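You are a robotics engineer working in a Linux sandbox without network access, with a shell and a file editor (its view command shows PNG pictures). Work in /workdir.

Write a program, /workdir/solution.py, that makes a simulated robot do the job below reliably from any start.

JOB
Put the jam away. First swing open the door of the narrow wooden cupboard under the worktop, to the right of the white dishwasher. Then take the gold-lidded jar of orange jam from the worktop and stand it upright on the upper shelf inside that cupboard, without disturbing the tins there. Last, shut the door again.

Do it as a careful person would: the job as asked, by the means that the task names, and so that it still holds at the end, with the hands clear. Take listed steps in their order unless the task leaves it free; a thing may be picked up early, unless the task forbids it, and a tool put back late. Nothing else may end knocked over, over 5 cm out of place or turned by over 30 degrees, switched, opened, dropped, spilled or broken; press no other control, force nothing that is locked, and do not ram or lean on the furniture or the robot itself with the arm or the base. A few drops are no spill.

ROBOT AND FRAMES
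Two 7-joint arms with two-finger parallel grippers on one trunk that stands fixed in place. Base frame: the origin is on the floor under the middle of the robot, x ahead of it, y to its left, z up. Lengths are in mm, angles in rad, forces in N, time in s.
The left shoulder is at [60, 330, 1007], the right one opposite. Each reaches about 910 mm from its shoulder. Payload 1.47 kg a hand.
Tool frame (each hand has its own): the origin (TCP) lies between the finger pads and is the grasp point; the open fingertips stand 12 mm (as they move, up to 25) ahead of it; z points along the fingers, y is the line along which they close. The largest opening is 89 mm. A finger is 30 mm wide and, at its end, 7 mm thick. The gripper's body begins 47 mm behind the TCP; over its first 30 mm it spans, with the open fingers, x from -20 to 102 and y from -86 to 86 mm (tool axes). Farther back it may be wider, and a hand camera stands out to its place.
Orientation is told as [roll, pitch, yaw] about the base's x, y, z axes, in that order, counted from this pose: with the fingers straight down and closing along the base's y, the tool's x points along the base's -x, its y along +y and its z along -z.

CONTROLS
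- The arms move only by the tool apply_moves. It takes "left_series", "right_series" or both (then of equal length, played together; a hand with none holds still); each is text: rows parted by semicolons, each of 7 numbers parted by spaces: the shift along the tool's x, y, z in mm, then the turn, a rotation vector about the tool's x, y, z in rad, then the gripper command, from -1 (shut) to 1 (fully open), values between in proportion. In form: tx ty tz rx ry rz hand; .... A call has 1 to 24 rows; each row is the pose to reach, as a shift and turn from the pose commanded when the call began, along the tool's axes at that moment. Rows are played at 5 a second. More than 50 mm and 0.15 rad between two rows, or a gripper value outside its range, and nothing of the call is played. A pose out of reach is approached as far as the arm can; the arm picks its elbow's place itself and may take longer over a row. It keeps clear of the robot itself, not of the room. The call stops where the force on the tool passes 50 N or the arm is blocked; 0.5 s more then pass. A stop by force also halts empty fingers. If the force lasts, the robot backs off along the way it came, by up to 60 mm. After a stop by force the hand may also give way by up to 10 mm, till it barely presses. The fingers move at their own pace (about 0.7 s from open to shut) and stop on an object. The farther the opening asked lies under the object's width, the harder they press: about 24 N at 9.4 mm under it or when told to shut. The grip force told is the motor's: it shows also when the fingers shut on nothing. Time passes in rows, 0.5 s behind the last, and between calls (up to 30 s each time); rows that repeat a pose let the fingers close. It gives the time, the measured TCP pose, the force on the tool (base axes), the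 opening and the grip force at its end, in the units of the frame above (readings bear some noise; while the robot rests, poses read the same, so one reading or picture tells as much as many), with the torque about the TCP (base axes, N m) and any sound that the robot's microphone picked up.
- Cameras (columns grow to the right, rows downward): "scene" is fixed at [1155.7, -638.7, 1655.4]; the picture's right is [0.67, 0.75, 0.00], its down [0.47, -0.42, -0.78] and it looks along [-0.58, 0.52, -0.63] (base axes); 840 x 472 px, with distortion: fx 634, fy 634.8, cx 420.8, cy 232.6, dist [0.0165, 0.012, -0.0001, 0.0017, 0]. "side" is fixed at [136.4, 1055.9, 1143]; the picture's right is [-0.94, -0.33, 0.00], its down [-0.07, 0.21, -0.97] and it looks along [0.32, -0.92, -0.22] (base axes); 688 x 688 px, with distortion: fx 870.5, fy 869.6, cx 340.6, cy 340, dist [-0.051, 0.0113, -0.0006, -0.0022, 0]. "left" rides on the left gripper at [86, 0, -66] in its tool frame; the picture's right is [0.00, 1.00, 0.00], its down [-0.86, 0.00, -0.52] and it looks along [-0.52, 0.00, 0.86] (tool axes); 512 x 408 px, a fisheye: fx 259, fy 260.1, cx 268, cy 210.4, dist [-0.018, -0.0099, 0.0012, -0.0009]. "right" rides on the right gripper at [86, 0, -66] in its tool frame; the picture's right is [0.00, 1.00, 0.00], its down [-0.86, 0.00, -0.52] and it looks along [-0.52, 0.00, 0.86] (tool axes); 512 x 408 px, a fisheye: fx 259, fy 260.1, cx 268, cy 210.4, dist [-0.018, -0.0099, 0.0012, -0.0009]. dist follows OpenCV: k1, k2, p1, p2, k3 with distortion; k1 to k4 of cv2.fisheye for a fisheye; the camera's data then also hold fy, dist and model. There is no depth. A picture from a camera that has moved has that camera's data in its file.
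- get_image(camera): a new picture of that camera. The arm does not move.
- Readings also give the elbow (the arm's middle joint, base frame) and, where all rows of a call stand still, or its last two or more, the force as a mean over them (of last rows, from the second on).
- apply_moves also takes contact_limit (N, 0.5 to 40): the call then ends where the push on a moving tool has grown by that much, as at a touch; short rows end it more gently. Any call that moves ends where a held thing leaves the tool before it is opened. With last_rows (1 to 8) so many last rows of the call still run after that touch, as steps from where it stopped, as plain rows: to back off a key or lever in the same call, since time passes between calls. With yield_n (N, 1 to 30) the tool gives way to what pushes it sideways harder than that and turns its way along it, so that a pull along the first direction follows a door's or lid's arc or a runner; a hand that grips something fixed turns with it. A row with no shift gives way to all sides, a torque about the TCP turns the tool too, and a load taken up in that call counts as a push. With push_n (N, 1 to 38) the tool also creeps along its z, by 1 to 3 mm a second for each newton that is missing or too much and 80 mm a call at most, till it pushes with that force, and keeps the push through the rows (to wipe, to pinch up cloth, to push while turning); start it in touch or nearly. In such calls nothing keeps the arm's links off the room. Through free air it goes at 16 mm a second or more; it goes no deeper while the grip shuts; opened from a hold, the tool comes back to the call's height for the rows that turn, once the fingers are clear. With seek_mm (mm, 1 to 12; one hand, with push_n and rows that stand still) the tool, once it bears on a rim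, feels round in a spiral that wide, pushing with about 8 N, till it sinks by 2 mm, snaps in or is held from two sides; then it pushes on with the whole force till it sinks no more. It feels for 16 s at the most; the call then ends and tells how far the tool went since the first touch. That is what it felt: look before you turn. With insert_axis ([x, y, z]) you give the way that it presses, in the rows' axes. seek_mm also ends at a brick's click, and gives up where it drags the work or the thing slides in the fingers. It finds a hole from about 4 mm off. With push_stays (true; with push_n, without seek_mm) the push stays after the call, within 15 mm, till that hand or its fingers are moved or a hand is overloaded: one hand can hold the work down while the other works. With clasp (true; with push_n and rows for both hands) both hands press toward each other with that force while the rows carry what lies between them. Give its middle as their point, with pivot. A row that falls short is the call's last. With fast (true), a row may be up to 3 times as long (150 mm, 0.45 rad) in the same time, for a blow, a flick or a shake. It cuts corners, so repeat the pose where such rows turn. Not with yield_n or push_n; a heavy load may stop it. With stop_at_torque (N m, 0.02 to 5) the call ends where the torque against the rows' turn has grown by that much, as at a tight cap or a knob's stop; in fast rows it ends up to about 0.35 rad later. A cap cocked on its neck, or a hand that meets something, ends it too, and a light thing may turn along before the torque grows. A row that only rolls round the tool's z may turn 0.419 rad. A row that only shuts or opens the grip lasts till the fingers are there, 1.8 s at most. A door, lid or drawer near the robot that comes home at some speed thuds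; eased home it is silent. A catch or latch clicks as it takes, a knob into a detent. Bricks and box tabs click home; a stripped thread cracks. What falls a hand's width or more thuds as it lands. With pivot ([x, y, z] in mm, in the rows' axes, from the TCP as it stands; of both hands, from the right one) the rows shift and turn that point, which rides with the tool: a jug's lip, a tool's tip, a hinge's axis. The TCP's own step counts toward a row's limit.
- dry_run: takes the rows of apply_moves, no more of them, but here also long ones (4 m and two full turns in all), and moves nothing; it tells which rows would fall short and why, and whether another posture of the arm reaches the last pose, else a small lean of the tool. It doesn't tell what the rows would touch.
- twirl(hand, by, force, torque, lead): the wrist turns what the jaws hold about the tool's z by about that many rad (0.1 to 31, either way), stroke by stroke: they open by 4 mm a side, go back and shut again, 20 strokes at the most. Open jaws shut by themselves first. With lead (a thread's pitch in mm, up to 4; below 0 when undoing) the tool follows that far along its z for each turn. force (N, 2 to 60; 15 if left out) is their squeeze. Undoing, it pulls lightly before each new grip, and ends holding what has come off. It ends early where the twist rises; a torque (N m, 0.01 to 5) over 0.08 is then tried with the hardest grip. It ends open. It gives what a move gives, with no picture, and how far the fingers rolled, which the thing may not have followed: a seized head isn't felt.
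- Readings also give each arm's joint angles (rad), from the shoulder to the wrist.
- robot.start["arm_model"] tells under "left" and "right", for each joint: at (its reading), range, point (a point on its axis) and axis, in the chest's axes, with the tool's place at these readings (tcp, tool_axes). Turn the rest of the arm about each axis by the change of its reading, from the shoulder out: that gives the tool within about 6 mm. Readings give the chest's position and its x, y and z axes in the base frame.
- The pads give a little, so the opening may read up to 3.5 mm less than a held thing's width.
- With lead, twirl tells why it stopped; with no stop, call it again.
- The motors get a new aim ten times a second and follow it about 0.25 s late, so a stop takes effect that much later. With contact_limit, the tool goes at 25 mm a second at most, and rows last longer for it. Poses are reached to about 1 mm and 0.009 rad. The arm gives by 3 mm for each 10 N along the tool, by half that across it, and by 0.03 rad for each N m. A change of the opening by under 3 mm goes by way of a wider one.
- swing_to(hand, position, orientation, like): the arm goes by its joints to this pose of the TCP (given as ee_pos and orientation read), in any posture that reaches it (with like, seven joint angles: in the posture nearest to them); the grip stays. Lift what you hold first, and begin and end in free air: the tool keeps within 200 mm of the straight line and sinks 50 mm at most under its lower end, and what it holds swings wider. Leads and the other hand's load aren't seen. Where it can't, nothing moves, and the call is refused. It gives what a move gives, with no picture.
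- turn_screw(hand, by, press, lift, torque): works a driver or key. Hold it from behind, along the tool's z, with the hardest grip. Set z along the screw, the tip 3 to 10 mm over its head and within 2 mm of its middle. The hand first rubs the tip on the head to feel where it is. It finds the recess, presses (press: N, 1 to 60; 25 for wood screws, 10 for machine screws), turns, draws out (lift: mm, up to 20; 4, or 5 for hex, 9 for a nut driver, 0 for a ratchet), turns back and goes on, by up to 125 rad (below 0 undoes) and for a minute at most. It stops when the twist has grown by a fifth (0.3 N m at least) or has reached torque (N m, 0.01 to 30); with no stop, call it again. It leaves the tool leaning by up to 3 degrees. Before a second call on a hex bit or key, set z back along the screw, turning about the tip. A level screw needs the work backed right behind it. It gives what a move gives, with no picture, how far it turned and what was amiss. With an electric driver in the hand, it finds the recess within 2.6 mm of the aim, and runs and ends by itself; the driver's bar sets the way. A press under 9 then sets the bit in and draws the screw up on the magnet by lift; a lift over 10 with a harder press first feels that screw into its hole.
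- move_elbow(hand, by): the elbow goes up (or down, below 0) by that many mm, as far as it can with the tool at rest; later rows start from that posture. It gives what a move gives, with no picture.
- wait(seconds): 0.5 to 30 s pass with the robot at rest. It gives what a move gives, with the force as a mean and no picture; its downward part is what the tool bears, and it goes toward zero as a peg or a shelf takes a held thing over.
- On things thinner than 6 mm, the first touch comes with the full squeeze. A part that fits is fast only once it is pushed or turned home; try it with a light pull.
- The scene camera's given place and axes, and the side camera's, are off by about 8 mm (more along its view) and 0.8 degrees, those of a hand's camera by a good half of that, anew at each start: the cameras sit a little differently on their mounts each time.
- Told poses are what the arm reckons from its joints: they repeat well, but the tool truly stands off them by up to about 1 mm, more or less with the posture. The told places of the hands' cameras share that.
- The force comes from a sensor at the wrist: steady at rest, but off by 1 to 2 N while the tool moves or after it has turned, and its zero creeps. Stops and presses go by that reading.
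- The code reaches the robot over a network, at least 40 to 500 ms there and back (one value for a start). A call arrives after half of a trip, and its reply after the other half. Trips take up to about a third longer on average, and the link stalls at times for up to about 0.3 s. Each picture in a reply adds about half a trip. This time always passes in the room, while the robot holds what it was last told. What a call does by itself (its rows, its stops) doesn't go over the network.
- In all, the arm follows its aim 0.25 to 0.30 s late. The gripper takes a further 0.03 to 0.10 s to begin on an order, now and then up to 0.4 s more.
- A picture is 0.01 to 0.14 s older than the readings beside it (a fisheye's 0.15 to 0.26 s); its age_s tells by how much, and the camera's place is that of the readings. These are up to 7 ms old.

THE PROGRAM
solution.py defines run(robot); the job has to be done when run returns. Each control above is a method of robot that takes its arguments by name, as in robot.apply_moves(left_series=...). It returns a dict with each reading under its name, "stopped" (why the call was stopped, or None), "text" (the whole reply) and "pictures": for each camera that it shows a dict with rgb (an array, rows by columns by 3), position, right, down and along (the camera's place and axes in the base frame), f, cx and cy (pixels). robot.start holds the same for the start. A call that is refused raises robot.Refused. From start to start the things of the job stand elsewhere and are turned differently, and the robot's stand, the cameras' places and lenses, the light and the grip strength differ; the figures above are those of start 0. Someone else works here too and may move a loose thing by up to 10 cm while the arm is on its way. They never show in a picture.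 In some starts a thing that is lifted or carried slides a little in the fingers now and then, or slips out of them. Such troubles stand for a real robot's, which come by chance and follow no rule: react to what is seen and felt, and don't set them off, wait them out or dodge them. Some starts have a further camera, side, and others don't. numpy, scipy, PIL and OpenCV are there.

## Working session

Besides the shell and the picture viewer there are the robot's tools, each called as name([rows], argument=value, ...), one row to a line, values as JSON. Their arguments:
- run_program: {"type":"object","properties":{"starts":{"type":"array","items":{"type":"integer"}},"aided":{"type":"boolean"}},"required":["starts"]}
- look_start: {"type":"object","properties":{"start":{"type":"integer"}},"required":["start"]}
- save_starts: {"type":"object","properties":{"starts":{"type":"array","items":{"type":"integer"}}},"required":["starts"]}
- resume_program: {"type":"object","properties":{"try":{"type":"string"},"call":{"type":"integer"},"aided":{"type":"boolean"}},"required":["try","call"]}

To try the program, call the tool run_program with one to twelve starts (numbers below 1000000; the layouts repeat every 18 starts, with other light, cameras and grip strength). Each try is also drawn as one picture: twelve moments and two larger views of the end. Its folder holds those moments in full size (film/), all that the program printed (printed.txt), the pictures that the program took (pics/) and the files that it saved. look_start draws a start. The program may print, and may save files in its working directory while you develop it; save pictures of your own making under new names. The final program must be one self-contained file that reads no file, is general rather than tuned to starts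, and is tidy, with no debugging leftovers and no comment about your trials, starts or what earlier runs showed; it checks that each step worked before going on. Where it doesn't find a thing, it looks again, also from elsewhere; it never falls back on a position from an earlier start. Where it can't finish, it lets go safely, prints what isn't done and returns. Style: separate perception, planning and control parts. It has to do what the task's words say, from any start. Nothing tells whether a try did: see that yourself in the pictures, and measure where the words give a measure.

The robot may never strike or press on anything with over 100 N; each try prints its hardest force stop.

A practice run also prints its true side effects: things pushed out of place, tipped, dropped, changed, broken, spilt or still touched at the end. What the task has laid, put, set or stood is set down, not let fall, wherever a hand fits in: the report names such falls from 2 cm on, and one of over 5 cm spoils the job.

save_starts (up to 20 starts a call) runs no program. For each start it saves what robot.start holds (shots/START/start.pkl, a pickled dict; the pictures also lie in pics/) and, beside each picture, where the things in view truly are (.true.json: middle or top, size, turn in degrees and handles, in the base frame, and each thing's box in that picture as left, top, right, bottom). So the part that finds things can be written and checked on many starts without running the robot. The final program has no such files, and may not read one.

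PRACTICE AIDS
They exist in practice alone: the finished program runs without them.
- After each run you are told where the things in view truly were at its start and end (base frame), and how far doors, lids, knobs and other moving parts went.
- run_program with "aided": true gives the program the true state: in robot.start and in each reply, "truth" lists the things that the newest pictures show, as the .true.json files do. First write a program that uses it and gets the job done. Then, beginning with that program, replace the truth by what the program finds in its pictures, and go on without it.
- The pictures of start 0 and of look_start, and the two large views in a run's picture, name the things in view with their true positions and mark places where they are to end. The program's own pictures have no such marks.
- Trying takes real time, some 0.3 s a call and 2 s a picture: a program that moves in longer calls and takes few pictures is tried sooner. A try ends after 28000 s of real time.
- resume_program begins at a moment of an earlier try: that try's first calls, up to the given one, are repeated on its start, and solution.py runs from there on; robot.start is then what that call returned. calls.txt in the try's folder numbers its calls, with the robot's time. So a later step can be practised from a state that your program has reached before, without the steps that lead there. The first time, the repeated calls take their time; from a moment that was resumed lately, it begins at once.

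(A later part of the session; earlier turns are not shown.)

```bash
cd /workdir && ls -la . src dev runs && cat src/a_model.py && cat src/b_see.py
```

```text
.:
total 64
drwxr-xr-x  8 agent agent  4096 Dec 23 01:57 .
drwxr-xr-x 22 root  root   4096 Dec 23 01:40 ..
drwxr-xr-x  2 agent agent  4096 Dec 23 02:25 dev
drwxr-xr-x  2 agent agent  4096 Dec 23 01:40 pics
drwxr-xr-x 13 agent agent  4096 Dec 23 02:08 runs
drwxr-xr-x 38 agent agent  4096 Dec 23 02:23 shots
-rw-r--r--  1 agent agent 31806 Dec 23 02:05 solution.py
drwxr-xr-x  2 agent agent  4096 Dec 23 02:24 src
drwxr-xr-x  3 agent agent  4096 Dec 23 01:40 start0

dev:
total 11028
drwxr-xr-x 2 agent agent    4096 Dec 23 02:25 .
drwxr-xr-x 8 agent agent    4096 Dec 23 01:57 ..
-rw-r--r-- 1 agent agent    2058 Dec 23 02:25 a.txt
-rw-r--r-- 1 agent agent    4082 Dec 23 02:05 aided1.py
-rw-r--r-- 1 agent agent    2067 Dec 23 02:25 b.txt
-rw-r--r-- 1 agent agent    1943 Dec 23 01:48 common.py
-rw-r--r-- 1 agent agent     940 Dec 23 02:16 data.py
-rw-r--r-- 1 agent agent    1253 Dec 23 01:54 ik0.py
-rw-r--r-- 1 agent agent    2407 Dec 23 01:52 lib0.py
-rw-r--r-- 1 agent agent    1406 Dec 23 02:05 log.py
-rw-r--r-- 1 agent agent 2935178 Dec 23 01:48 m_right.png
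-rw-r--r-- 1 agent agent 3254901 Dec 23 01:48 m_scene.png
-rw-r--r-- 1 agent agent 2752882 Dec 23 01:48 m_side.png
-rw-r--r-- 1 agent agent     789 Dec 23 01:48 montage.py
-rw-r--r-- 1 agent agent 2264264 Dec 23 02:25 o.png
-rw-r--r-- 1 agent agent     406 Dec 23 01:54 r2.py
-rw-r--r-- 1 agent agent    1630 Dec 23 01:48 rect.py
-rw-r--r-- 1 agent agent     731 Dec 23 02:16 summ.py
-rw-r--r-- 1 agent agent     470 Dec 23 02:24 t1.py
-rw-r--r-- 1 agent agent     372 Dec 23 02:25 t2.py
-rw-r--r-- 1 agent agent    1070 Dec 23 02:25 t3.py
-rw-r--r-- 1 agent agent    2909 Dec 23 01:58 tplan.py
-rw-r--r-- 1 agent agent    1414 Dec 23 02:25 tsee.py

runs:
total 52
drwxr-xr-x 13 agent agent 4096 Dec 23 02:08 .
drwxr-xr-x  8 agent agent 4096 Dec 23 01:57 ..
drwxr-xr-x  4 agent agent 4096 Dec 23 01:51 002_start0
drwxr-xr-x  4 agent agent 4096 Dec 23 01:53 003_start0
drwxr-xr-x  4 agent agent 4096 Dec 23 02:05 004_start1
drwxr-xr-x  4 agent agent 4096 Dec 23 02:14 005_start10
drwxr-xr-x  4 agent agent 4096 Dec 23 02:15 005_start13
drwxr-xr-x  4 agent agent 4096 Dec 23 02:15 005_start14
drwxr-xr-x  4 agent agent 4096 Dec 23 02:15 005_start15
drwxr-xr-x  4 agent agent 4096 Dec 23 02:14 005_start4
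drwxr-xr-x  4 agent agent 4096 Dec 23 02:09 005_start7
drwxr-xr-x  4 agent agent 4096 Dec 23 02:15 005_start8
drwxr-xr-x  4 agent agent 4096 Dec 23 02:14 005_start9

src:
total 60
drwxr-xr-x 2 agent agent  4096 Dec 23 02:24 .
drwxr-xr-x 8 agent agent  4096 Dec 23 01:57 ..
-rw-r--r-- 1 agent agent  4646 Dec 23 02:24 a_model.py
-rw-r--r-- 1 agent agent 12552 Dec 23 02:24 b_see.py
-rw-r--r-- 1 agent agent 16478 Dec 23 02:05 c_plan.py
-rw-r--r-- 1 agent agent  5253 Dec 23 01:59 d_control.py
"""Put the jam away: open the cupboard, stand the jar on its upper shelf, shut the door.

The file has five parts: the shapes of things, perception, planning, control and the job.
Lengths are in mm and angles in rad.  The fingers always close along a level line, so a tool
pose is five numbers: x, y, z, yaw and tilt.  With a negative tilt the fingers point towards
the yaw and the camera is underneath; with a positive one they point away, camera on top.
"""
from copy import copy
from dataclasses import dataclass, replace
from itertools import product

import cv2
import numpy as np
from scipy.ndimage import map_coordinates
from scipy.optimize import least_squares
from scipy.spatial import ConvexHull
from scipy.spatial.transform import Rotation

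# ======================================================================================
# Shapes of things
# ======================================================================================

DEG = np.pi / 180
HANDS = ("left", "right")
UP = np.array([0.0, 0.0, 1.0])
FINGERS_DOWN = np.diag([-1.0, 1.0, -1.0])
FULL_OPENING = 89.0

# Cupboard frame: origin on the floor under the hinge, x into the cupboard, y to the left.
# A box is (low corner, high corner).
WORKTOP_Z, SHELF_Z = 900.0, 519.0
DOOR_WIDTH, DOOR_THICKNESS, DOOR_BOTTOM, DOOR_TOP = 447.0, 18.0, 151.0, 866.0
HANDLE = np.array([-40.0, -412.0, 745.0])
HANDLE_THICKNESS = 12.0
WORKTOP = ((-30, -460, 868), (620, 2000, WORKTOP_Z))
DOOR = ((0, -DOOR_WIDTH, DOOR_BOTTOM), (DOOR_THICKNESS, 0, DOOR_TOP))
DOOR_HANDLE = ((-47, -420, 672), (0, -404, 818))
FURNITURE = (
    WORKTOP,
    ((18, -450, 0), (620, -430, 868)),           # right side of the cupboard
    ((18, -18, 0), (620, 30, 868)),              # left side
    ((18, -450, 848), (620, 0, 868)),            # top rail
    ((25, -450, 0), (620, 0, SHELF_Z)),          # shelf and all below it
    ((-60, 30, 0), (620, 2000, 868)),            # dishwasher with its handle and buttons
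    ((340, -460, 900), (620, 2000, 1220)),       # kettle and rolls at the back
    ((20, 140, 900), (620, 2000, 1060)),         # dish rack
    ((260, -460, 1380), (620, 2000, 2400)),      # wall cupboards
    ((-3000, -1300, 0), (700, -1035, 2400)),     # side wall with its switch
    ((620, -1300, 0), (900, 2000, 2400)),        # back wall
)

# Base frame.
TRUNK = (
    ((-140, -465, 675), (162, 465, 740)),        # crossbeam
    ((-90, -90, 0), (90, 90, 680)),              # pillar
    ((-135, -30, 740), (-70, 30, 1450)),         # mast
    ((-140, -75, 1420), (10, 75, 1570)),         # head
)

JAR_RADIUS, JAR_SHOULDER, JAR_HEIGHT = 36.0, 78.0, 106.0
LID_RADIUS, LID_BOTTOM = 30.5, 92.0


class Trouble(Exception):
    """A step did not work; the message says what was seen or felt."""


def other_hand(hand):
    return HANDS[1 - HANDS.index(hand)]


def wrap(angle):
    return (angle + np.pi) % (2 * np.pi) - np.pi


def unit(vectors):
    return vectors / (np.linalg.norm(vectors, axis=-1, keepdims=True) + 1e-12)


def heading(yaw):
    return np.array([np.cos(yaw), np.sin(yaw), 0.0])


def bearing(vector):
    return np.arctan2(vector[1], vector[0])


def spin(points, angle):
    """Turn points about the vertical; the angle may be an array that broadcasts with them."""
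    x, y, z = np.moveaxis(np.asarray(points, float), -1, 0)
    c, s = np.cos(angle), np.sin(angle)
    return np.stack(np.broadcast_arrays(c * x - s * y, s * x + c * y, z), -1)


def tool_axes(poses):
    """The rotation matrices (columns: the tool's x, y, z) of one pose or an array of them."""
    poses = np.asarray(poses, float)
    turn = Rotation.from_euler("yz", poses[..., [4, 3]].reshape(-1, 2)).as_matrix()
    return (turn @ FINGERS_DOWN).reshape(poses.shape[:-1] + (3, 3))


def shifted(pose, shift):
    return np.r_[pose[:3] + shift, pose[3:]]


@dataclass(frozen=True)
class Cupboard:
    """Where the cupboard's frame lies in the base frame, and how far its door is open."""
    x: float
    y: float
    yaw: float
    door: float = 0.0

    def to_base(self, points, swing=0.0):
        """Base coordinates of cupboard points, or of door points with the door at `swing`."""
        return spin(points, self.yaw - swing) + [self.x, self.y, 0.0]

    def to_local(self, points, swing=0.0):
        return spin(np.asarray(points) - [self.x, self.y, 0.0], swing - self.yaw)


@dataclass(frozen=True)
class Jar:
    """The middle of the jar's bottom and the direction from there to its lid."""
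    foot: np.ndarray
    axis: np.ndarray

    @property
    def upright(self):
        return self.axis[2] > 0.9

    def at(self, height):
        return self.foot + height * self.axis


# ======================================================================================
# Perception
# ======================================================================================

HAND_MOUNT_SPREAD = np.array([3, 3, 4, 0.006, 0.006, 0.006])
FIXED_MOUNT_SPREAD = np.array([8, 8, 14, 0.014, 0.014, 0.014])
# The open gripper's right half in the tool frame: its pad, and all that hides the room.
FINGER_PAD = ((-14.5, 44.4, -20), (14.5, 50.4, 12))
GRIPPER_HALF = (((-19, 39, -35), (19, 57, 17)), ((-22, 30, -80), (26, 95, -17)),
                ((-40, 0, -150), (36, 60, -43)))
LEAST_STEP = {"warmth": 0.1, "coolness": 0.1, "vividness": 0.3, "light": 0.12, "dark": 0.25}


def corners(box):
    return np.array(list(product(*zip(*box))), float)


def crosses(eye, points, box):
    """Which of the lines from the eye to the points pass through the box."""
    ends = (np.array(box, float) - eye[..., None, :]) / (points - eye + 1e-9)[..., None, :]
    return ends.min(-2).max(-1).clip(0) < ends.max(-2).min(-1).clip(None, 1)


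class View:
    """A picture, the camera that took it, and the colour measures that things are found by."""

    def __init__(self, camera, picture, tool=None):
        self.camera, self.tool = camera, tool
        self.position = self.told_position = np.array(picture["position"], float)
        self.axes = self.told_axes = np.array([picture[key] for key in ("right", "down", "along")])
        self.focal = np.array([picture["f"], picture.get("fy", picture["f"])])
        self.centre = np.array([picture["cx"], picture["cy"]])
        self.fisheye = picture.get("model") == "fisheye"
        self.distortion = np.array(picture.get("dist", np.zeros(5)), float)
        rgb = cv2.GaussianBlur(np.asarray(picture["rgb"], np.float32), (0, 0), 0.8)
        red, green, blue = np.moveaxis(np.log(rgb + 8), -1, 0)
        light = np.log(rgb.mean(-1) + 8)
        lit = rgb.mean(-1) > 25
        warmth = red - blue - np.quantile((red - blue)[lit], 0.25)
        redness = red - green - np.quantile((red - green)[lit], 0.25)
        warmth -= 3 * (redness - 0.65 * warmth - 0.05).clip(0)      # red is not wood, jam or gold
        self.channels = {"warmth": warmth, "coolness": -warmth, "vividness": warmth.clip(None, 1.0),
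                         "light": light, "dark": -light}

    def mounted(self, error):
        """This view with its camera shifted and turned by `error`, in the camera's axes."""
        view = copy(self)
        view.position = self.told_position + error[:3] @ self.told_axes
        view.axes = Rotation.from_rotvec(error[3:]).as_matrix() @ self.told_axes
        return view

    def project(self, points):
        """The pixels of points, and which of them lie in the picture."""
        x, y, z = np.moveaxis((points - self.position) @ self.axes.T, -1, 0)
        aside = np.hypot(x, y) + 1e-9
        angle = np.arctan2(aside, z)
        if self.fisheye:
            scale = angle * np.polyval([*self.distortion[3::-1], 1], angle ** 2) / aside
            x, y, inside = x * scale, y * scale, angle < 1.03
        else:
            k1, k2, p1, p2, k3 = self.distortion
            x, y, inside = x / z.clip(1), y / z.clip(1), angle < 0.95
            square = x * x + y * y
            scale = np.polyval([k3, k2, k1, 1], square) + 2 * (p1 * y + p2 * x)
            x, y = x * scale + p2 * square, y * scale + p1 * square
        pixels = np.stack([x, y], -1) * self.focal + self.centre
        size = np.array(self.channels["light"].shape[::-1])
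        return pixels, inside & ((pixels > 1) & (pixels < size - 2)).all(-1)

    def sample(self, channel, points, past_gripper=True):
        """A colour measure at the points, and which of them the picture shows."""
        pixels, shown = self.project(points)
        if past_gripper and self.tool is not None:
            eye, local = self.to_tool(self.position), self.to_tool(points)
            for mirror, box in product(([1, 1, 1], [1, -1, 1]), GRIPPER_HALF):
                shown &= ~crosses(eye * mirror, local * mirror, box)
        values = map_coordinates(self.channels[channel], np.moveaxis(pixels[..., ::-1], -1, 0),
                                 order=1, mode="nearest")
        return values, shown

    def to_tool(self, points):
        return (points - self.tool[0]) @ self.tool[1]


@dataclass
class Outline:
    """The outline in one view of a convex body, inside which a colour measure is high."""
    view: View
    vertices: np.ndarray
    channel: str
    wanted: callable = None         # tells which points of the outline are to be used
    past_gripper: bool = True


class Trace:
    """The edges that a picture shows near an outline, within `reach` pixels."""

    def __init__(self, outline, reach):
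        view = outline.view
        hull = ConvexHull(np.vstack([outline.vertices, view.position]), qhull_options="QJ")
        grazing = hull.simplices.max(1) == len(outline.vertices)
        ends = np.sort(hull.simplices[grazing], axis=1)[:, :2]
        sights = unit(outline.vertices[ends] - view.position)
        counts = np.ceil(np.linalg.norm(sights[:, 0] - sights[:, 1], axis=1) / 0.02).astype(int)
        self.ends = np.repeat(ends, counts, axis=0)
        self.shares = np.concatenate([(np.arange(count) + 0.5) / count for count in counts])
        self.outward = np.repeat(hull.equations[grazing, :3], counts, axis=0)

        points = self.points(outline)
        offsets = np.arange(-reach - 2, reach + 2.1, 0.5)[:, None] / view.focal[0]
        ranges = np.linalg.norm(points - view.position, axis=1, keepdims=True)
        probes = points[:, None] + offsets * (ranges * self.outward)[:, None]
        values, shown = view.sample(outline.channel, probes, outline.past_gripper)
        steps = (values[:, :-8] - values[:, 8:]) * (shown[:, :-8] & shown[:, 8:])
        near_best = np.abs(np.arange(steps.shape[1]) - steps.argmax(1)[:, None]) <= 5
        weights = (steps - 0.6 * steps.max(1, keepdims=True)).clip(0) * near_best + 1e-12
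        edges = (weights[..., None] * probes[:, 4:-4]).sum(1) / weights.sum(1, keepdims=True)
        self.rays = unit(edges - view.position) @ view.axes.T
        self.expected = shown[:, 2 * reach:2 * reach + 9].all(1)
        if outline.wanted:
            self.expected &= outline.wanted(points)
        self.found = self.expected & (steps.max(1) > LEAST_STEP[outline.channel])

    def points(self, outline):
        first, second = np.moveaxis(outline.vertices[self.ends], 1, 0)
        return first + self.shares[:, None] * (second - first)

    def misses(self, outline):
        """By how many pixels this outline lies outside each edge that was found."""
        view = outline.view
        apart = unit(self.points(outline) - view.position) - self.rays @ view.axes
        return view.focal[0] * (apart * self.outward).sum(1)[self.found]


def fit_outlines(outlines_of, guess, spread, reaches):
    """The numbers near `guess` whose outlines best meet the pictures' edges.

    Also returns, for each outline, how many of its points met an edge and how many should have.
    """
    guess, spread = np.array(guess, float), np.array(spread, float)
    change = np.zeros(len(guess))
    for reach in reaches:
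        traces = [Trace(outline, reach) for outline in outlines_of(guess + spread * change)]

        def misses_at(trial):
            outlines = outlines_of(guess + spread * trial)
            return [trace.misses(outline) for trace, outline in zip(traces, outlines)]

        def residuals(trial):
            misses, scale = np.concatenate(misses_at(trial)), reach / 4
            return np.r_[scale * np.sign(misses) * np.sqrt(np.log1p((misses / scale) ** 2)), trial]

        change = least_squares(residuals, change, method="lm", ftol=1e-3).x
    return guess + spread * change, np.array(
        [((np.abs(misses) < 2).sum(), trace.expected.sum())
         for trace, misses in zip(traces, misses_at(change))])


def well_met(tally, least_points, least_share):
    met, expected = tally.reshape(-1, 2).sum(0)
    return met >= max(least_points, least_share * expected)


def finger_outlines(view):
    def clear_of_linkage(points):
        _, y, z = view.to_tool(points).T
        return (z > 1) | ((np.abs(y) < 45) & (z > -18))

    if view.tool is None:
        return []
    position, axes = view.tool
    return [Outline(view, position + (corners(FINGER_PAD) * [1, side, 1]) @ axes.T, "dark",
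                    clear_of_linkage, past_gripper=False) for side in (-1, 1)]


def door_outline(view, cupboard):
    def past_worktop(points):
        return ~crosses(cupboard.to_local(view.position), cupboard.to_local(points), WORKTOP)

    return Outline(view, cupboard.to_base(corners(DOOR), cupboard.door), "warmth", past_worktop)


def worktop_outlines(view, cupboard):
    """The worktop's bright top, and its lower edge where that passes before the shut door."""
    def near_corner(points):
        x, y, _ = cupboard.to_local(points).T
        return (x < 330) & (y < 300)

    def before_door(points):
        x, y, z = cupboard.to_local(points).T
        return (x < 0) & (-DOOR_WIDTH < y) & (y < 0) & (z < WORKTOP_Z - 20)

    low, high = np.array(WORKTOP).clip(None, [400, 400, WORKTOP_Z])
    top = corners((low, high))[1::2]
    return [Outline(view, cupboard.to_base(top), "light", near_corner),
            Outline(view, cupboard.to_base(corners((low, high))), "coolness", before_door)]


def cupboard_scores(views, places):
    """How well each (x, y, yaw) puts a wooden door where wood is seen, with none round it."""
    face = np.array(list(product([0], np.arange(-560, 250, 75), np.arange(230, 800, 110))), float)
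    wooden = np.where((face[:, 1] < 0) & (face[:, 1] > -DOOR_WIDTH), 1.0, -1.0)
    origins, yaws = places * [1, 1, 0], places[:, 2]
    points = spin(face, yaws[:, None]) + origins[:, None]
    scores = np.zeros(len(places))
    for view in views:
        eyes = spin(view.position - origins, -yaws)[:, None]
        warmth, shown = view.sample("warmth", points)
        shown &= ~crosses(eyes, face, WORKTOP)
        facing = np.sqrt(unit(face - eyes)[..., 0].clip(0))
        wood = ((warmth - 0.2) / 0.15).clip(0, 1)
        scores += (shown * facing * np.where(wooden > 0, wood - 0.3, -wood)).sum(1)
    return scores


def find_cupboard(views):
    """A rough place of the cupboard from views of its shut door."""
    steps = np.array([60, 60, 10 * DEG])
    places = np.array(list(product(np.arange(450, 1000, steps[0]), np.arange(-450, 600, steps[1]),
                                   np.arange(-80 * DEG, 55 * DEG, steps[2]))))
    for kept in (40, 20, 10):
        best = places[np.argsort(-cupboard_scores(views, places))[:kept]]
        steps /= 2
        places = (best[:, None] + steps * list(product((-1, 0, 1), repeat=3))).reshape(-1, 3)
        places = np.unique(places.round(4), axis=0)
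    return Cupboard(*places[cupboard_scores(views, places).argmax()])


def fit_cupboard(views, rough):
    """The cupboard's exact place and each camera's mounting error, or None if it isn't there."""
    cameras = sorted({view.camera for view in views})

    def unpack(numbers):
        return Cupboard(*numbers[:3]), dict(zip(cameras, numbers[3:].reshape(-1, 6)))

    def outlines_of(numbers):
        cupboard, mounts = unpack(numbers)
        mounted = [view.mounted(mounts[view.camera]) for view in views]
        return [door_outline(view, cupboard) for view in mounted] + [
            outline for view in mounted
            for outline in worktop_outlines(view, cupboard) + finger_outlines(view)]

    spreads = [HAND_MOUNT_SPREAD if camera in HANDS else FIXED_MOUNT_SPREAD for camera in cameras]
    numbers, tally = fit_outlines(
        outlines_of, np.r_[rough.x, rough.y, rough.yaw, np.zeros(6 * len(cameras))],
        np.concatenate([[50, 50, 0.1], *spreads]), (24, 16, 10, 6, 4, 3))
    return unpack(numbers) if well_met(tally[:len(views)], 50, 0.5) else None


def measure_door(view, cupboard):
    """The angle that the door stands at, or None if the view doesn't show it."""
    def outlines_of(numbers):
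        return [door_outline(view, replace(cupboard, door=numbers[0]))]

    def support(angle):
        return Trace(outlines_of([angle])[0], 5).found.sum()

    guesses = [cupboard.door, max(np.arange(0, 110, 1.5) * DEG, key=support)]
    (angle,), tally = max((fit_outlines(outlines_of, [guess], [0.2], (12, 6, 4))
                           for guess in guesses), key=lambda fit: fit[1][0, 0])
    return angle if well_met(tally, 25, 0.4) else None
```

```bash
cd /workdir && cat src/c_plan.py
```

```text
# ======================================================================================
# Planning
# ======================================================================================

AJAR, WIDE_OPEN = 27 * DEG, 95 * DEG
TRAVEL_Z = 1070.0           # the tool crosses the room at this height or more
WRIST_BEHIND_TCP = 247.0
GRIP_HEIGHT = 52.0          # of the pads over the jar's bottom
GRIP_AHEAD = 7.0            # of the jar's axis before the TCP, to keep the palm off the lid
HOVER = 22.0                # of the jar over the shelf on its way in

# Balls that cover the hand: x, y, z in the tool frame, and the radius.
FINGER_BALLS = np.array([(0, 50, 0, 20), (0, -50, 0, 20), (0, 0, 0, 30)], float)
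HAND_BALLS = np.array([(0, 64, -56, 22), (0, -64, -56, 22), (0, 20, -82, 37), (0, -20, -82, 37),
                       (0, 0, -135, 42), (-44, 0, -98, 27), (88, 0, -74, 23), (55, 0, -100, 12),
                       (0, 0, -190, 42), (0, 0, -245, 46)], float)
# Balls that cover the arm: a joint, the distance from its point along its axis, the radius.
FOREARM_BALLS = ((5, 0, 48), (5, 48, 40), (5, -48, 40), (4, -80, 62), (4, -160, 52),
                 (4, -240, 52), (4, -320, 55))
UPPER_ARM_BALLS = ((3, 60, 58), (3, -60, 58), (2, -90, 58), (2, -180, 62))
SHOULDER_RADIUS, COLUMN_RADIUS = 100.0, 60.0


class Kinematics:
    """One arm's geometry.  Its methods take whole arrays of postures at once."""

    def __init__(self, model, chest):
        self.at = np.array(model["at"])
        self.low, self.high = np.array(model["range"]).T
        self.points = np.array(model["point"]) + chest
        self.axes = unit(np.array(model["axis"]))
        self.tcp = np.array(model["tcp"]) + chest
        self.tool = np.array(model["tool_axes"]).T
        self.shoulder = self.points[0]
        self.outward = np.sign(self.axes[0, 2])
        self.radii = np.r_[FINGER_BALLS[:, 3], HAND_BALLS[:, 3],
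                           [radius for _, _, radius in FOREARM_BALLS + UPPER_ARM_BALLS]]

    def forward(self, joints):
        """TCP, tool axes, joint points and joint axes for an (n, 7) array of postures."""
        turn = np.broadcast_to(np.eye(3), (len(joints), 3, 3))
        shift = np.zeros((len(joints), 3))
        points, axes = [], []
        for point, axis, angle in zip(self.points, self.axes, (joints - self.at).T):
            points.append(turn @ point + shift)
            axes.append(turn @ axis)
            turn = turn @ Rotation.from_rotvec(angle[:, None] * axis).as_matrix()
            shift = points[-1] - turn @ point
        return turn @ self.tcp + shift, turn @ self.tool, np.stack(points, 1), np.stack(axes, 1)

    def reach(self, joints, poses, rounds=3):
        """The postures nearest to `joints` that reach nearby poses, and their misses in mm."""
        goal = tool_axes(poses)
        for _ in range(rounds):
            tcp, tool, points, axes = self.forward(joints)
            twist = Rotation.from_matrix(goal @ tool.transpose(0, 2, 1)).as_rotvec()
            error = np.c_[(poses[:, :3] - tcp) / 1000, twist]
            rates = np.concatenate([np.cross(axes, (tcp[:, None] - points) / 1000), axes], 2)
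            gram = rates.transpose(0, 2, 1) @ rates + 1e-5 * np.eye(6)
            step = (rates @ np.linalg.solve(gram, error[..., None]))[..., 0]
            joints = joints + step.clip(-0.4, 0.4)
        return joints, 1000 * np.linalg.norm(error * [1, 1, 1, 0.2, 0.2, 0.2], axis=1)

    def slack(self, joints):
        """How far each posture is from its nearest joint limit."""
        return np.minimum(joints - self.low, self.high - joints).min(-1)

    def balls(self, joints):
        """The middles of the balls that cover fingers, hand and arm, in the order of radii."""
        tcp, tool, points, axes = self.forward(joints)
        hand = tcp[:, None] + np.r_[FINGER_BALLS, HAND_BALLS][:, :3] @ tool.transpose(0, 2, 1)
        arm = [points[:, joint] + self.outward * along * axes[:, joint]
               for joint, along, _ in FOREARM_BALLS + UPPER_ARM_BALLS]
        return np.concatenate([hand, np.stack(arm, 1)], 1)


def box_distance(points, boxes):
    """The distance of each point from the nearest of the boxes."""
    nearest = np.inf
    for low, high in boxes:
        outside = points - points.clip(low, high)
        nearest = np.minimum(nearest, np.einsum("...k,...k", outside, outside))
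    return np.sqrt(nearest)


def ball_distance(points, middles, radii):
    """The distance of each point from the nearest of the balls."""
    apart = points[..., None, :] - middles
    return (np.sqrt(np.einsum("...k,...k", apart, apart)) - radii).min(-1)


@dataclass
class Leg:
    """A stretch of a route.  `door` is the door's angle at its end if the leg swings it."""
    poses: list
    door: float = None
    touches: bool = False


@dataclass
class Route:
    """One way to do a step: named legs in their order, and how unwelcome this way is."""
    hand: str
    legs: dict
    cost: float = 0.0
    posture: np.ndarray = None      # the joint angles to begin it in, once it is planned

    def __getitem__(self, name):
        return self.legs[name].poses


def overhead(pose):
    return np.r_[pose[:2], max(pose[2], TRAVEL_Z), pose[3:]]


def swing_angles(start, end):
    return np.linspace(start, end, int(abs(end - start) / (4 * DEG)) + 2)


def handle_routes(cupboard, end):
    """Ways to take the door by its handle and swing it to the angle `end`."""
    def holding(angle, skew, tilt):
        return np.r_[cupboard.to_base(HANDLE - [6, 0, 0], angle),
                     cupboard.yaw - angle + skew, tilt]

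    def before(pose):
        return shifted(pose, 60 * UP - 70 * heading(pose[3]))

    angles = swing_angles(cupboard.door, end)
    skews = np.array([-30, -15, 0, 15]) * DEG
    for hand, first, last, tilt in product(HANDS, skews, skews, (-40 * DEG, -50 * DEG)):
        arc = [holding(angle, skew, tilt)
               for angle, skew in zip(angles, np.linspace(first, last, len(angles)))]
        above = [np.r_[overhead(before(pose))[:4], -15 * DEG] for pose in (arc[0], arc[-1])]
        yield Route(hand, {"come": Leg([above[0], before(arc[0])]),
                           "take": Leg(arc[:1], touches=True),
                           "swing": Leg(arc[1:], door=end, touches=True),
                           "free": Leg([before(arc[-1])], touches=True),
                           "leave": Leg([above[1]])},
                    cost=2 * (abs(first) + abs(last) + abs(last - first)))


def edge_routes(cupboard, end):
    """Ways to set the fingers astride the open door's top edge and swing it to `end`."""
    angles = swing_angles(cupboard.door, end)
    for hand, radius, side, tilt in product(HANDS, (280, 340, 400), (-1, 1),
                                            np.array([-20, 0, 20]) * DEG):
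        edge = [DOOR_THICKNESS / 2, -radius, DOOR_TOP - 4]
        arc = [np.r_[cupboard.to_base(edge, angle), cupboard.yaw - angle + side * np.pi / 2, tilt]
               for angle in angles]
        yield Route(hand, {"come": Leg([overhead(arc[0]), shifted(arc[0], 90 * UP)]),
                           "take": Leg(arc[:1], touches=True),
                           "swing": Leg(arc[1:], door=end, touches=True),
                           "free": Leg([shifted(arc[-1], 90 * UP)], touches=True),
                           "leave": Leg([overhead(arc[-1])])},
                    cost=2 * abs(tilt) + abs(radius - 340) / 200)


def look_routes(places, target, hands=HANDS):
    """Ways to bring a hand to one of the places with its camera turned to the target."""
    for hand, place, on_top in product(hands, places, (False, True)):
        sight = target - place
        dip = np.arctan2(-sight[2], np.hypot(*sight[:2]))
        if on_top:
            pose = np.r_[place, bearing(sight) + np.pi, min(115 * DEG - dip, 70 * DEG)]
        else:
            pose = np.r_[place, bearing(sight), dip - 65 * DEG]
        yield Route(hand, {"come": Leg([overhead(pose), pose]), "leave": Leg([overhead(pose)])})


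def park_routes(hand):
    """Ways to hold a hand out at its own side, where the other has room to work."""
    side = 1 if hand == "left" else -1
    for (x, y), yaw in product(((300, 560), (340, 520)), np.arange(0, 360, 45) * DEG):
        yield Route(hand, {"come": Leg([np.array([x, side * y, 1180, yaw, 0])])},
                    cost=(560 - y) / 40)


def jar_grasps(jar, shoulder, dip):
    """Poses that hold the jar's body so that the fingers dip by `dip` once it is upright."""
    if jar.upright:
        yaws = bearing(shoulder - jar.foot) + np.arange(-60, 61, 20) * DEG
        tilt = np.pi / 2 - dip
    else:
        yaws, tilt = [bearing(-jar.axis)], -dip
    for yaw in yaws:
        pose = np.r_[jar.at(GRIP_HEIGHT), yaw, tilt]
        yield shifted(pose, -GRIP_AHEAD * tool_axes(pose)[:, 2])


def jar_routes(cupboard, jar, spots, shoulders):
    """Ways to take the jar and stand it on one of the spots: (x, y, skew of the hand, cost)."""
    for hand, dip in product(shoulders, np.array([20, 30]) * DEG):
        tilt = np.pi / 2 - dip
        for grasp, (x, y, skew, cost), extra in product(
                jar_grasps(jar, shoulders[hand], dip), spots, np.array([-25, 0, 25]) * DEG):
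            yaw = grasp[3] + wrap(cupboard.yaw + skew + np.pi - grasp[3])
            stand = np.r_[cupboard.to_base([x, y, SHELF_Z + GRIP_HEIGHT]), yaw, tilt]
            stand = shifted(stand, -GRIP_AHEAD * tool_axes(stand)[:, 2])
            hover = shifted(stand, HOVER * UP)
            mouth = shifted(hover, (x + 25) / np.cos(skew) * heading(yaw) + 25 * UP)
            lane = cupboard.to_local(mouth[:3])[1]
            low, high = (np.r_[cupboard.to_base([-105, lane, z]), yaw + extra, tilt]
                         for z in (720, 1000))
            if jar.upright:
                near = shifted(grasp, 85 * heading(grasp[3]) + 45 * UP)
                lift = [shifted(grasp, 24 * UP), shifted(grasp, 48 * UP)]
            else:
                near = shifted(grasp, 110 * UP)
                lift = [shifted(grasp, 70 * UP), np.r_[grasp[:3] + 70 * UP, grasp[3], tilt]]
            yield Route(hand, {"come": Leg([overhead(near)]),
                               "near": Leg([near], touches=True),
                               "take": Leg([grasp], touches=True),
                               "lift": Leg(lift, touches=True),
                               "carry": Leg([high, low, mouth], touches=True),
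                               "enter": Leg([hover], touches=True),
                               "stand": Leg([stand], touches=True),
                               "free": Leg([mouth], touches=True),
                               "leave": Leg([low, overhead(high)], touches=True)},
                        cost=cost + 3 * dip + abs(extra))


class Planner:
    """Plays one arm's routes through on a model of the robot and the room."""

    SAMPLES = 1500

    def __init__(self, arms, hand, cupboard, jar=None, other_posture=None):
        self.arm, self.cupboard, self.jar = arms[hand], cupboard, jar
        self.random = np.random.default_rng(0)
        balls = [(arm.shoulder - drop * UP, COLUMN_RADIUS if drop else SHOULDER_RADIUS)
                 for arm in arms.values() for drop in (0, 110, 170, 230)]
        if other_posture is not None:
            other = arms[other_hand(hand)]
            balls += zip(other.balls(other_posture[None])[0], other.radii)
        self.fixed_balls = [np.array(column) for column in zip(*balls)]

    def rank(self, routes, posture):
        """The feasible routes, best first, each with a posture to begin it in."""
        routes = [routes[index % len(routes)] for index in range(max(self.SAMPLES, 8 * len(routes)))]
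        seeds = self.random.uniform(self.arm.low, self.arm.high, (len(routes), 7))
        seeds[::7] = posture
        starts, miss = self.arm.reach(seeds, np.array([route["come"][0] for route in routes]), 25)
        starts = wrap(starts)
        usable = np.flatnonzero((miss < 0.5) & (self.arm.slack(starts) > 0.1))
        if not len(usable):
            return []
        costs = self._play([routes[index] for index in usable], starts[usable])
        costs += 0.2 * np.linalg.norm(starts[usable] - posture, axis=1)
        ranked = [replace(routes[index], cost=routes[index].cost + cost, posture=starts[index])
                  for index, cost in zip(usable, costs) if np.isfinite(cost)]
        return sorted(ranked, key=lambda route: route.cost)

    def joint_path(self, start, goal):
        """Postures that lead from start to goal through free air, or None."""
        spread = np.linspace(0, 1.2, 300)[:, None]
        vias = (start + goal) / 2 + spread * self.random.normal(size=(len(spread), 7))
        vias = vias.clip(self.arm.low + 0.1, self.arm.high - 0.1)
        paths = np.concatenate([np.linspace(start, vias, 20), np.linspace(vias, goal, 20)])
        middles = self.arm.balls(paths.reshape(-1, 7))
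        gaps = self.gaps(middles, self.cupboard.door).reshape(*paths.shape[:2], -1)
        heights = middles[:, :len(FINGER_BALLS), 2].min(1).reshape(paths.shape[:2])
        needed = np.minimum(np.minimum(gaps[0], gaps[-1]) - 5, 30)
        floor = min(heights[0, 0], heights[-1, 0], TRAVEL_Z) - 25
        clear = (gaps > needed).all((0, 2)) & (heights > floor).all(0)
        if not clear.any():
            return None
        lengths = np.linalg.norm(vias - start, axis=1) + np.linalg.norm(goal - vias, axis=1)
        return [start, vias[np.where(clear, lengths, np.inf).argmin()], goal]

    def _play(self, routes, joints):
        """The cost of each route (all of one shape); infinite if it fails or hits something."""
        arm, door = self.arm, self.cupboard.door
        alive = np.arange(len(routes))
        poses = np.array([route["come"][0] for route in routes])
        gaps = np.full((len(routes), len(arm.radii)), np.inf)
        slack, travel = np.full(len(routes), np.inf), np.zeros(len(routes))
        for name, leg in routes[0].legs.items():
            doors = np.linspace(door, door if leg.door is None else leg.door, len(leg.poses) + 1)
            for index in range(len(leg.poses)):
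                goals = np.array([route[name][index] for route in routes])
                steps = int(np.abs((goals - poses)[alive] / [35, 35, 35, 0.15, 0.15]).max()) + 1
                for share in np.arange(1, steps + 1) / steps:
                    door = doors[index] + share * (doors[index + 1] - doors[index])
                    moved, miss = arm.reach(joints[alive], (poses + share * (goals - poses))[alive])
                    stride = np.linalg.norm(moved - joints[alive], axis=1)
                    joints[alive] = moved
                    travel[alive] += stride + 4 * (stride - 0.3).clip(0)
                    slack[alive] = np.minimum(slack[alive], arm.slack(moved))
                    gaps[alive] = np.minimum(gaps[alive],
                                             self.gaps(arm.balls(moved), door, leg.touches))
                    alive = alive[(miss < 2) & (slack[alive] > 0.08) & (gaps[alive] > 4).all(1)]
                    if not len(alive):
                        return np.full(len(routes), np.inf)
                poses = goals
        tightness = ((1 - gaps / 50).clip(0) ** 2).sum(1) + (1 - slack / 0.4).clip(0) ** 2
        costs = np.full(len(routes), np.inf)
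        costs[alive] = (4 * tightness + 0.15 * travel)[alive]
        return costs

    def gaps(self, middles, door, touches=False):
        """The free space round each ball of the arm.  Fingers at work are left out."""
        radii = self.arm.radii
        gaps = np.minimum.reduce([
            box_distance(self.cupboard.to_local(middles), FURNITURE),
            box_distance(self.cupboard.to_local(middles, door), (DOOR, DOOR_HANDLE)),
            box_distance(middles, TRUNK)])
        lower, upper = slice(-len(UPPER_ARM_BALLS) - 3), slice(-len(UPPER_ARM_BALLS), None)
        others = [ball_distance(middles[:, lower], *self.fixed_balls),
                  ball_distance(middles[:, lower], middles[:, None, upper], radii[upper])]
        if self.jar is not None and not touches:
            jar_balls = np.array([self.jar.at(35), self.jar.at(75)])
            others.append(ball_distance(middles[:, lower], jar_balls, 45))
        gaps[:, lower] = np.minimum.reduce([gaps[:, lower], *others])
        if touches:
            gaps[:, :len(FINGER_BALLS)] = np.inf
        return gaps - radii
```

```bash
cd /workdir && cat src/d_control.py dev/log.py dev/aided1.py
```

```text
# ======================================================================================
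# Control
# ======================================================================================

BRISK, STEADY, GENTLE, CREEP = 32.0, 14.0, 5.0, 1.5      # mm for each row
TURN_PER_MM = 0.004
MAX_ROWS = 24
SWING_STRIDE = 0.9


class Rig:
    """The robot and its newest readings."""

    def __init__(self, robot):
        self.robot, self.readings = robot, robot.start
        self.arms = {hand: Arm(self, hand) for hand in HANDS}

    def call(self, control, **arguments):
        try:
            reply = getattr(self.robot, control)(**arguments)
        except self.robot.Refused as refusal:
            raise Trouble(f"{control} was refused: {refusal}") from refusal
        self.readings = {**self.readings, **reply}
        return reply

    def picture(self, camera):
        return self.call("get_image", camera=camera)["pictures"][camera]


class Arm:
    """Moves one arm.  Rows count from the commanded pose, so that is kept track of as `aim`."""

    def __init__(self, rig, hand):
        self.rig, self.hand = rig, hand
        self.grip = 1.0
        self.aim = self.frame

    def read(self, name):
        return np.array(self.rig.readings[f"{self.hand}_{name}"])

    @property
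    def frame(self):
        turn = Rotation.from_euler("xyz", self.read("orientation")).as_matrix()
        return self.read("ee_pos"), turn @ FINGERS_DOWN

    @property
    def pose(self):
        position, axes = self.aim
        yaw = bearing(axes[:, 1]) - np.pi / 2
        return np.r_[position, yaw, np.arctan2(-axes[:, 2] @ heading(yaw), -axes[2, 2])]

    @property
    def posture(self):
        return self.read("joint angles")

    @property
    def opening(self):
        return float(self.read("opening"))

    @property
    def force(self):
        return self.read("wrist_force")

    def follow(self, poses, pace=BRISK, **options):
        """Go through the poses.  Returns why the robot stopped on the way, or None."""
        rows = self._rows(poses, pace)
        for part in np.array_split(rows, -(-len(rows) // MAX_ROWS)):
            reply = self.rig.call("apply_moves", **self._series(part), **options)
            if reply["stopped"] or "yield_n" in options:
                self.aim = self.frame
            else:
                self.aim = part[-1][:3], tool_axes(part[-1])
            if reply["stopped"]:
                return reply["stopped"]
            if np.linalg.norm(self.aim[0] - self.frame[0]) > 12:
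                self.aim = self.frame
                return "it fell short of its aim"
        return None

    def move(self, poses, pace=BRISK, **options):
        """Go through poses on a way that should be free."""
        stopped = self.follow(poses, pace, **options)
        if stopped:
            raise Trouble(f"the {self.hand} arm stopped: {stopped}")

    def set_opening(self, width, **options):
        self.grip = float(np.clip(2 * width / FULL_OPENING - 1, -1, 1))
        self.move([self.pose], **options)

    def can_follow(self, poses):
        reply = self.rig.call("dry_run", **self._series(poses))
        return "would fall short" not in reply["text"]

    def swing(self, path, kinematics):
        """Go by the joints through the postures, in strides short enough to keep to that path."""
        for start, goal in zip(path, path[1:]):
            strides = int(np.ceil(np.linalg.norm((goal - start)[:6]) / SWING_STRIDE))
            for posture in np.linspace(start, goal, max(strides, 1) + 1)[1:]:
                (position,), (axes,), _, _ = kinematics.forward(posture[None])
                orientation = Rotation.from_matrix(axes @ FINGERS_DOWN).as_euler("xyz")
                reply = self.rig.call("swing_to", hand=self.hand, position=position.tolist(),
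                                      orientation=orientation.tolist(), like=posture.tolist())
                self.aim = self.frame if reply["stopped"] else (position, axes)
                if reply["stopped"]:
                    raise Trouble(f"the {self.hand} arm stopped: {reply['stopped']}")

    def _rows(self, poses, pace):
        """Poses a row apart that lead through the given ones, easing in and out."""
        corners = np.array([self.pose, *poses])
        corners[:, 3] = np.unwrap(corners[:, 3])
        changes = np.diff(corners, axis=0)
        lengths = np.maximum(np.linalg.norm(changes[:, :3], axis=1),
                             np.linalg.norm(changes[:, 3:], axis=1) / TURN_PER_MM)
        marks = np.r_[0, np.cumsum(lengths + 1e-6)]
        way, gone = [], 0.0
        for mark in marks[1:]:
            while gone < mark:
                gone = min(mark, gone + min(pace, 5 + 0.6 * gone, 3 + 0.4 * (marks[-1] - gone)))
                way.append(gone)
        return np.stack([np.interp(way, marks, column) for column in corners.T], 1)

    def _series(self, poses):
        position, axes = self.aim
        rows = [[*(pose[:3] - position) @ axes,
                 *Rotation.from_matrix(axes.T @ tool_axes(pose)).as_rotvec(), self.grip]
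                for pose in poses]
        text = "; ".join(" ".join(f"{number:.4f}" for number in row) for row in rows)
        return {f"{self.hand}_series": text}



np.set_printoptions(precision=2,suppress=True,linewidth=200)
import builtins
_logf=open('log.txt','w')
def print(*a,**k):
    builtins.print(*a,**k,file=_logf,flush=True)
    if not str(a[0]).startswith(('  #','route','==','stopped in row','INSIDE')): builtins.print(*a,**k)
_call=Rig.call
def _logged(self,control,**a):
    try: r=_call(self,control,**a)
    except Trouble as e:
        print('  #REFUSED',e);raise
    Rig.n=getattr(Rig,'n',0)+1
    h=a.get('hand') or a.get('camera') or ('left' if 'left_series' in a else 'right')
    tr=' '.join(f"door={t['now']}" if 'door' in t['name'] and 'cupboard' in t['name'] else f"jar={t['centre']},{t['tilt']}" if 'jam' in t['name'] else '' for t in r.get('truth',[])).strip()
    if control in('get_image','dry_run'): print(f'  #{Rig.n}',control,h,r['text'][:260] if control=='dry_run' else '',tr)
    else:
        extra={k:v for k,v in r.items() if not k.startswith(('left_','right_','chest','left joints','right joints','head pan','stopped in')) and k not in('text','pictures','truth','time','stopped')}
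        print(f'  #{Rig.n}',control[:5],h[0],'t',r['time'],r[h+'_ee_pos'],'F',r[h+'_wrist_force'],'T',r[h+'_torque'],'op',r[h+'_opening'],r[h+'_gripper_force'],'q',np.array(r[h+'_joint angles']),('dq %.2f'%np.abs(np.array(a['like'])-r[h+'_joint angles']).max()) if 'like' in a else '',r['stopped'] or '',extra or '',tr)
    return r
Rig.call=_logged
def run(robot):
    s=robot.start;rig=Rig(robot)
    kin={h:Kinematics(s['arm_model'][h],np.array(s['chest position'])) for h in HANDS}
    def T(name): return [t for t in rig.readings['truth'] if t['name']==name]
    t=T('end cupboard door')[0];p=np.array(t['pivot']);d=np.array(t['handles'][0])-p
    cup=Cupboard(p[0],p[1],round((bearing(d)-bearing(HANDLE))/DEG/5)*5*DEG)
    def getjar():
        c=T('apricot jam jar')[0]['centre'];return Jar(np.array([c[0],c[1],900.]),UP)
    jar=getjar();parked=set()
    def start(hand,routes,cup,jar):
        arm=rig.arms[hand]
        pl=Planner(kin,hand,cup,jar,rig.arms[other_hand(hand)].posture)
        for r in pl.rank(routes,arm.posture)[:5]:
            path=pl.joint_path(arm.posture,r.posture)
            if path is None: print('no path');continue
            print('route',hand,round(r.cost,1),r.posture)
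            arm.swing(path,kin[hand])
            ps=[p for l in r.legs.values() for p in (l.poses if l.door is None else l.poses[::-2][::-1])]
            if arm.can_follow(ps): return arm,r
        raise Trouble('no route')
    def begin(name,routes,cup,jar):
        print('==',name);routes=list(routes)
        best=min((r for h in HANDS for r in Planner(kin,h,cup,jar).rank([x for x in routes if x.hand==h],rig.arms[h].posture)[:1]),key=lambda r:r.cost+(r.hand in parked))
        o=other_hand(best.hand)
        if o not in parked: start(o,list(park_routes(o)),cup,jar);parked.add(o)
        parked.discard(best.hand)
        return start(best.hand,[x for x in routes if x.hand==best.hand],cup,jar)
    def handle(cup,end,jar):
        a,r=begin('handle',handle_routes(cup,end),cup,jar)
        rig.picture(a.hand);a.move(r['come']);rig.picture(a.hand);a.set_opening(42)
        a.move(r['take'],STEADY);a.set_opening(0,yield_n=4)
        if end>0: a.move(r['swing'],8)
        else:
            a.move(r['swing'][:-1],8);print(a.follow([r['swing'][-1],shifted(r['swing'][-1],6*heading(cup.yaw))],2,contact_limit=8))
        a.set_opening(42);a.move(r['free'],STEADY);a.set_opening(89);rig.picture(a.hand);a.move(r['leave']);rig.picture(a.hand)
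        return replace(cup,door=end)
    def edge(cup,end,jar):
        a,r=begin('edge',edge_routes(cup,end),cup,jar)
        rig.picture(a.hand);a.move(r['come']);a.move(r['take'],STEADY);a.set_opening(0);a.set_opening(25)
        a.move(r['swing'],STEADY);a.set_opening(0);a.set_opening(89);a.move(r['free']+r['leave']);rig.picture(a.hand)
        return replace(cup,door=end)
    cup=handle(cup,AJAR,jar);cup=edge(cup,WIDE_OPEN,jar)
    a,r=begin('look',look_routes(cup.to_base([[-110,-300,690],[-110,-200,690]]),cup.to_base([120,-230,SHELF_Z])),cup,jar)
    a.move(r['come']);rig.picture(a.hand)
    for t in rig.readings['truth']:
        if 'tin' in t['name'] or 'shelf' in t['name']: print('INSIDE',t['name'],cup.to_local(t.get('centre',t.get('top'))),t.get('size'),t.get('yaw',0)-cup.yaw/DEG)
    a.move(r['leave'])
    rig.picture('scene')
    if T('apricot jam jar'): jar=getjar()
    spots=[(85,-320,k*DEG,abs(k*DEG)) for k in (-30,-15,0,15)]
    for k in range(3):
        a,r=begin('jar',jar_routes(cup,jar,spots,{h:k.shoulder for h,k in kin.items()}),cup,jar)
        rig.picture(a.hand);j=getjar()
        if np.linalg.norm(j.foot-jar.foot)>3: jar=j;print('MOVED');continue
        a.move(r['near']);rig.picture(a.hand);j=getjar()
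        if np.linalg.norm(j.foot-jar.foot)>3: jar=j;print('MOVED');a.move(r['come']);continue
        break
    a.move(r['take'],STEADY);rig.picture(a.hand);a.set_opening(0);rig.picture(a.hand)
    try:
        a.move(r['lift'],STEADY);rig.picture(a.hand);a.move(r['carry'],24);rig.picture(a.hand);a.move(r['enter'],STEADY);rig.picture(a.hand)
    except Trouble as e:
        print('TROUBLE',e);rig.picture(a.hand);rig.call('wait',seconds=2);rig.picture(a.hand);rig.picture('scene');return
    print(a.follow([shifted(r['stand'][0],-10*UP)],CREEP,contact_limit=3))
    a.set_opening(89);rig.picture(a.hand);a.move(r['free'],STEADY);rig.picture(a.hand);a.move(r['leave'])
    cup=edge(cup,AJAR,None);cup=handle(cup,0,None)
```

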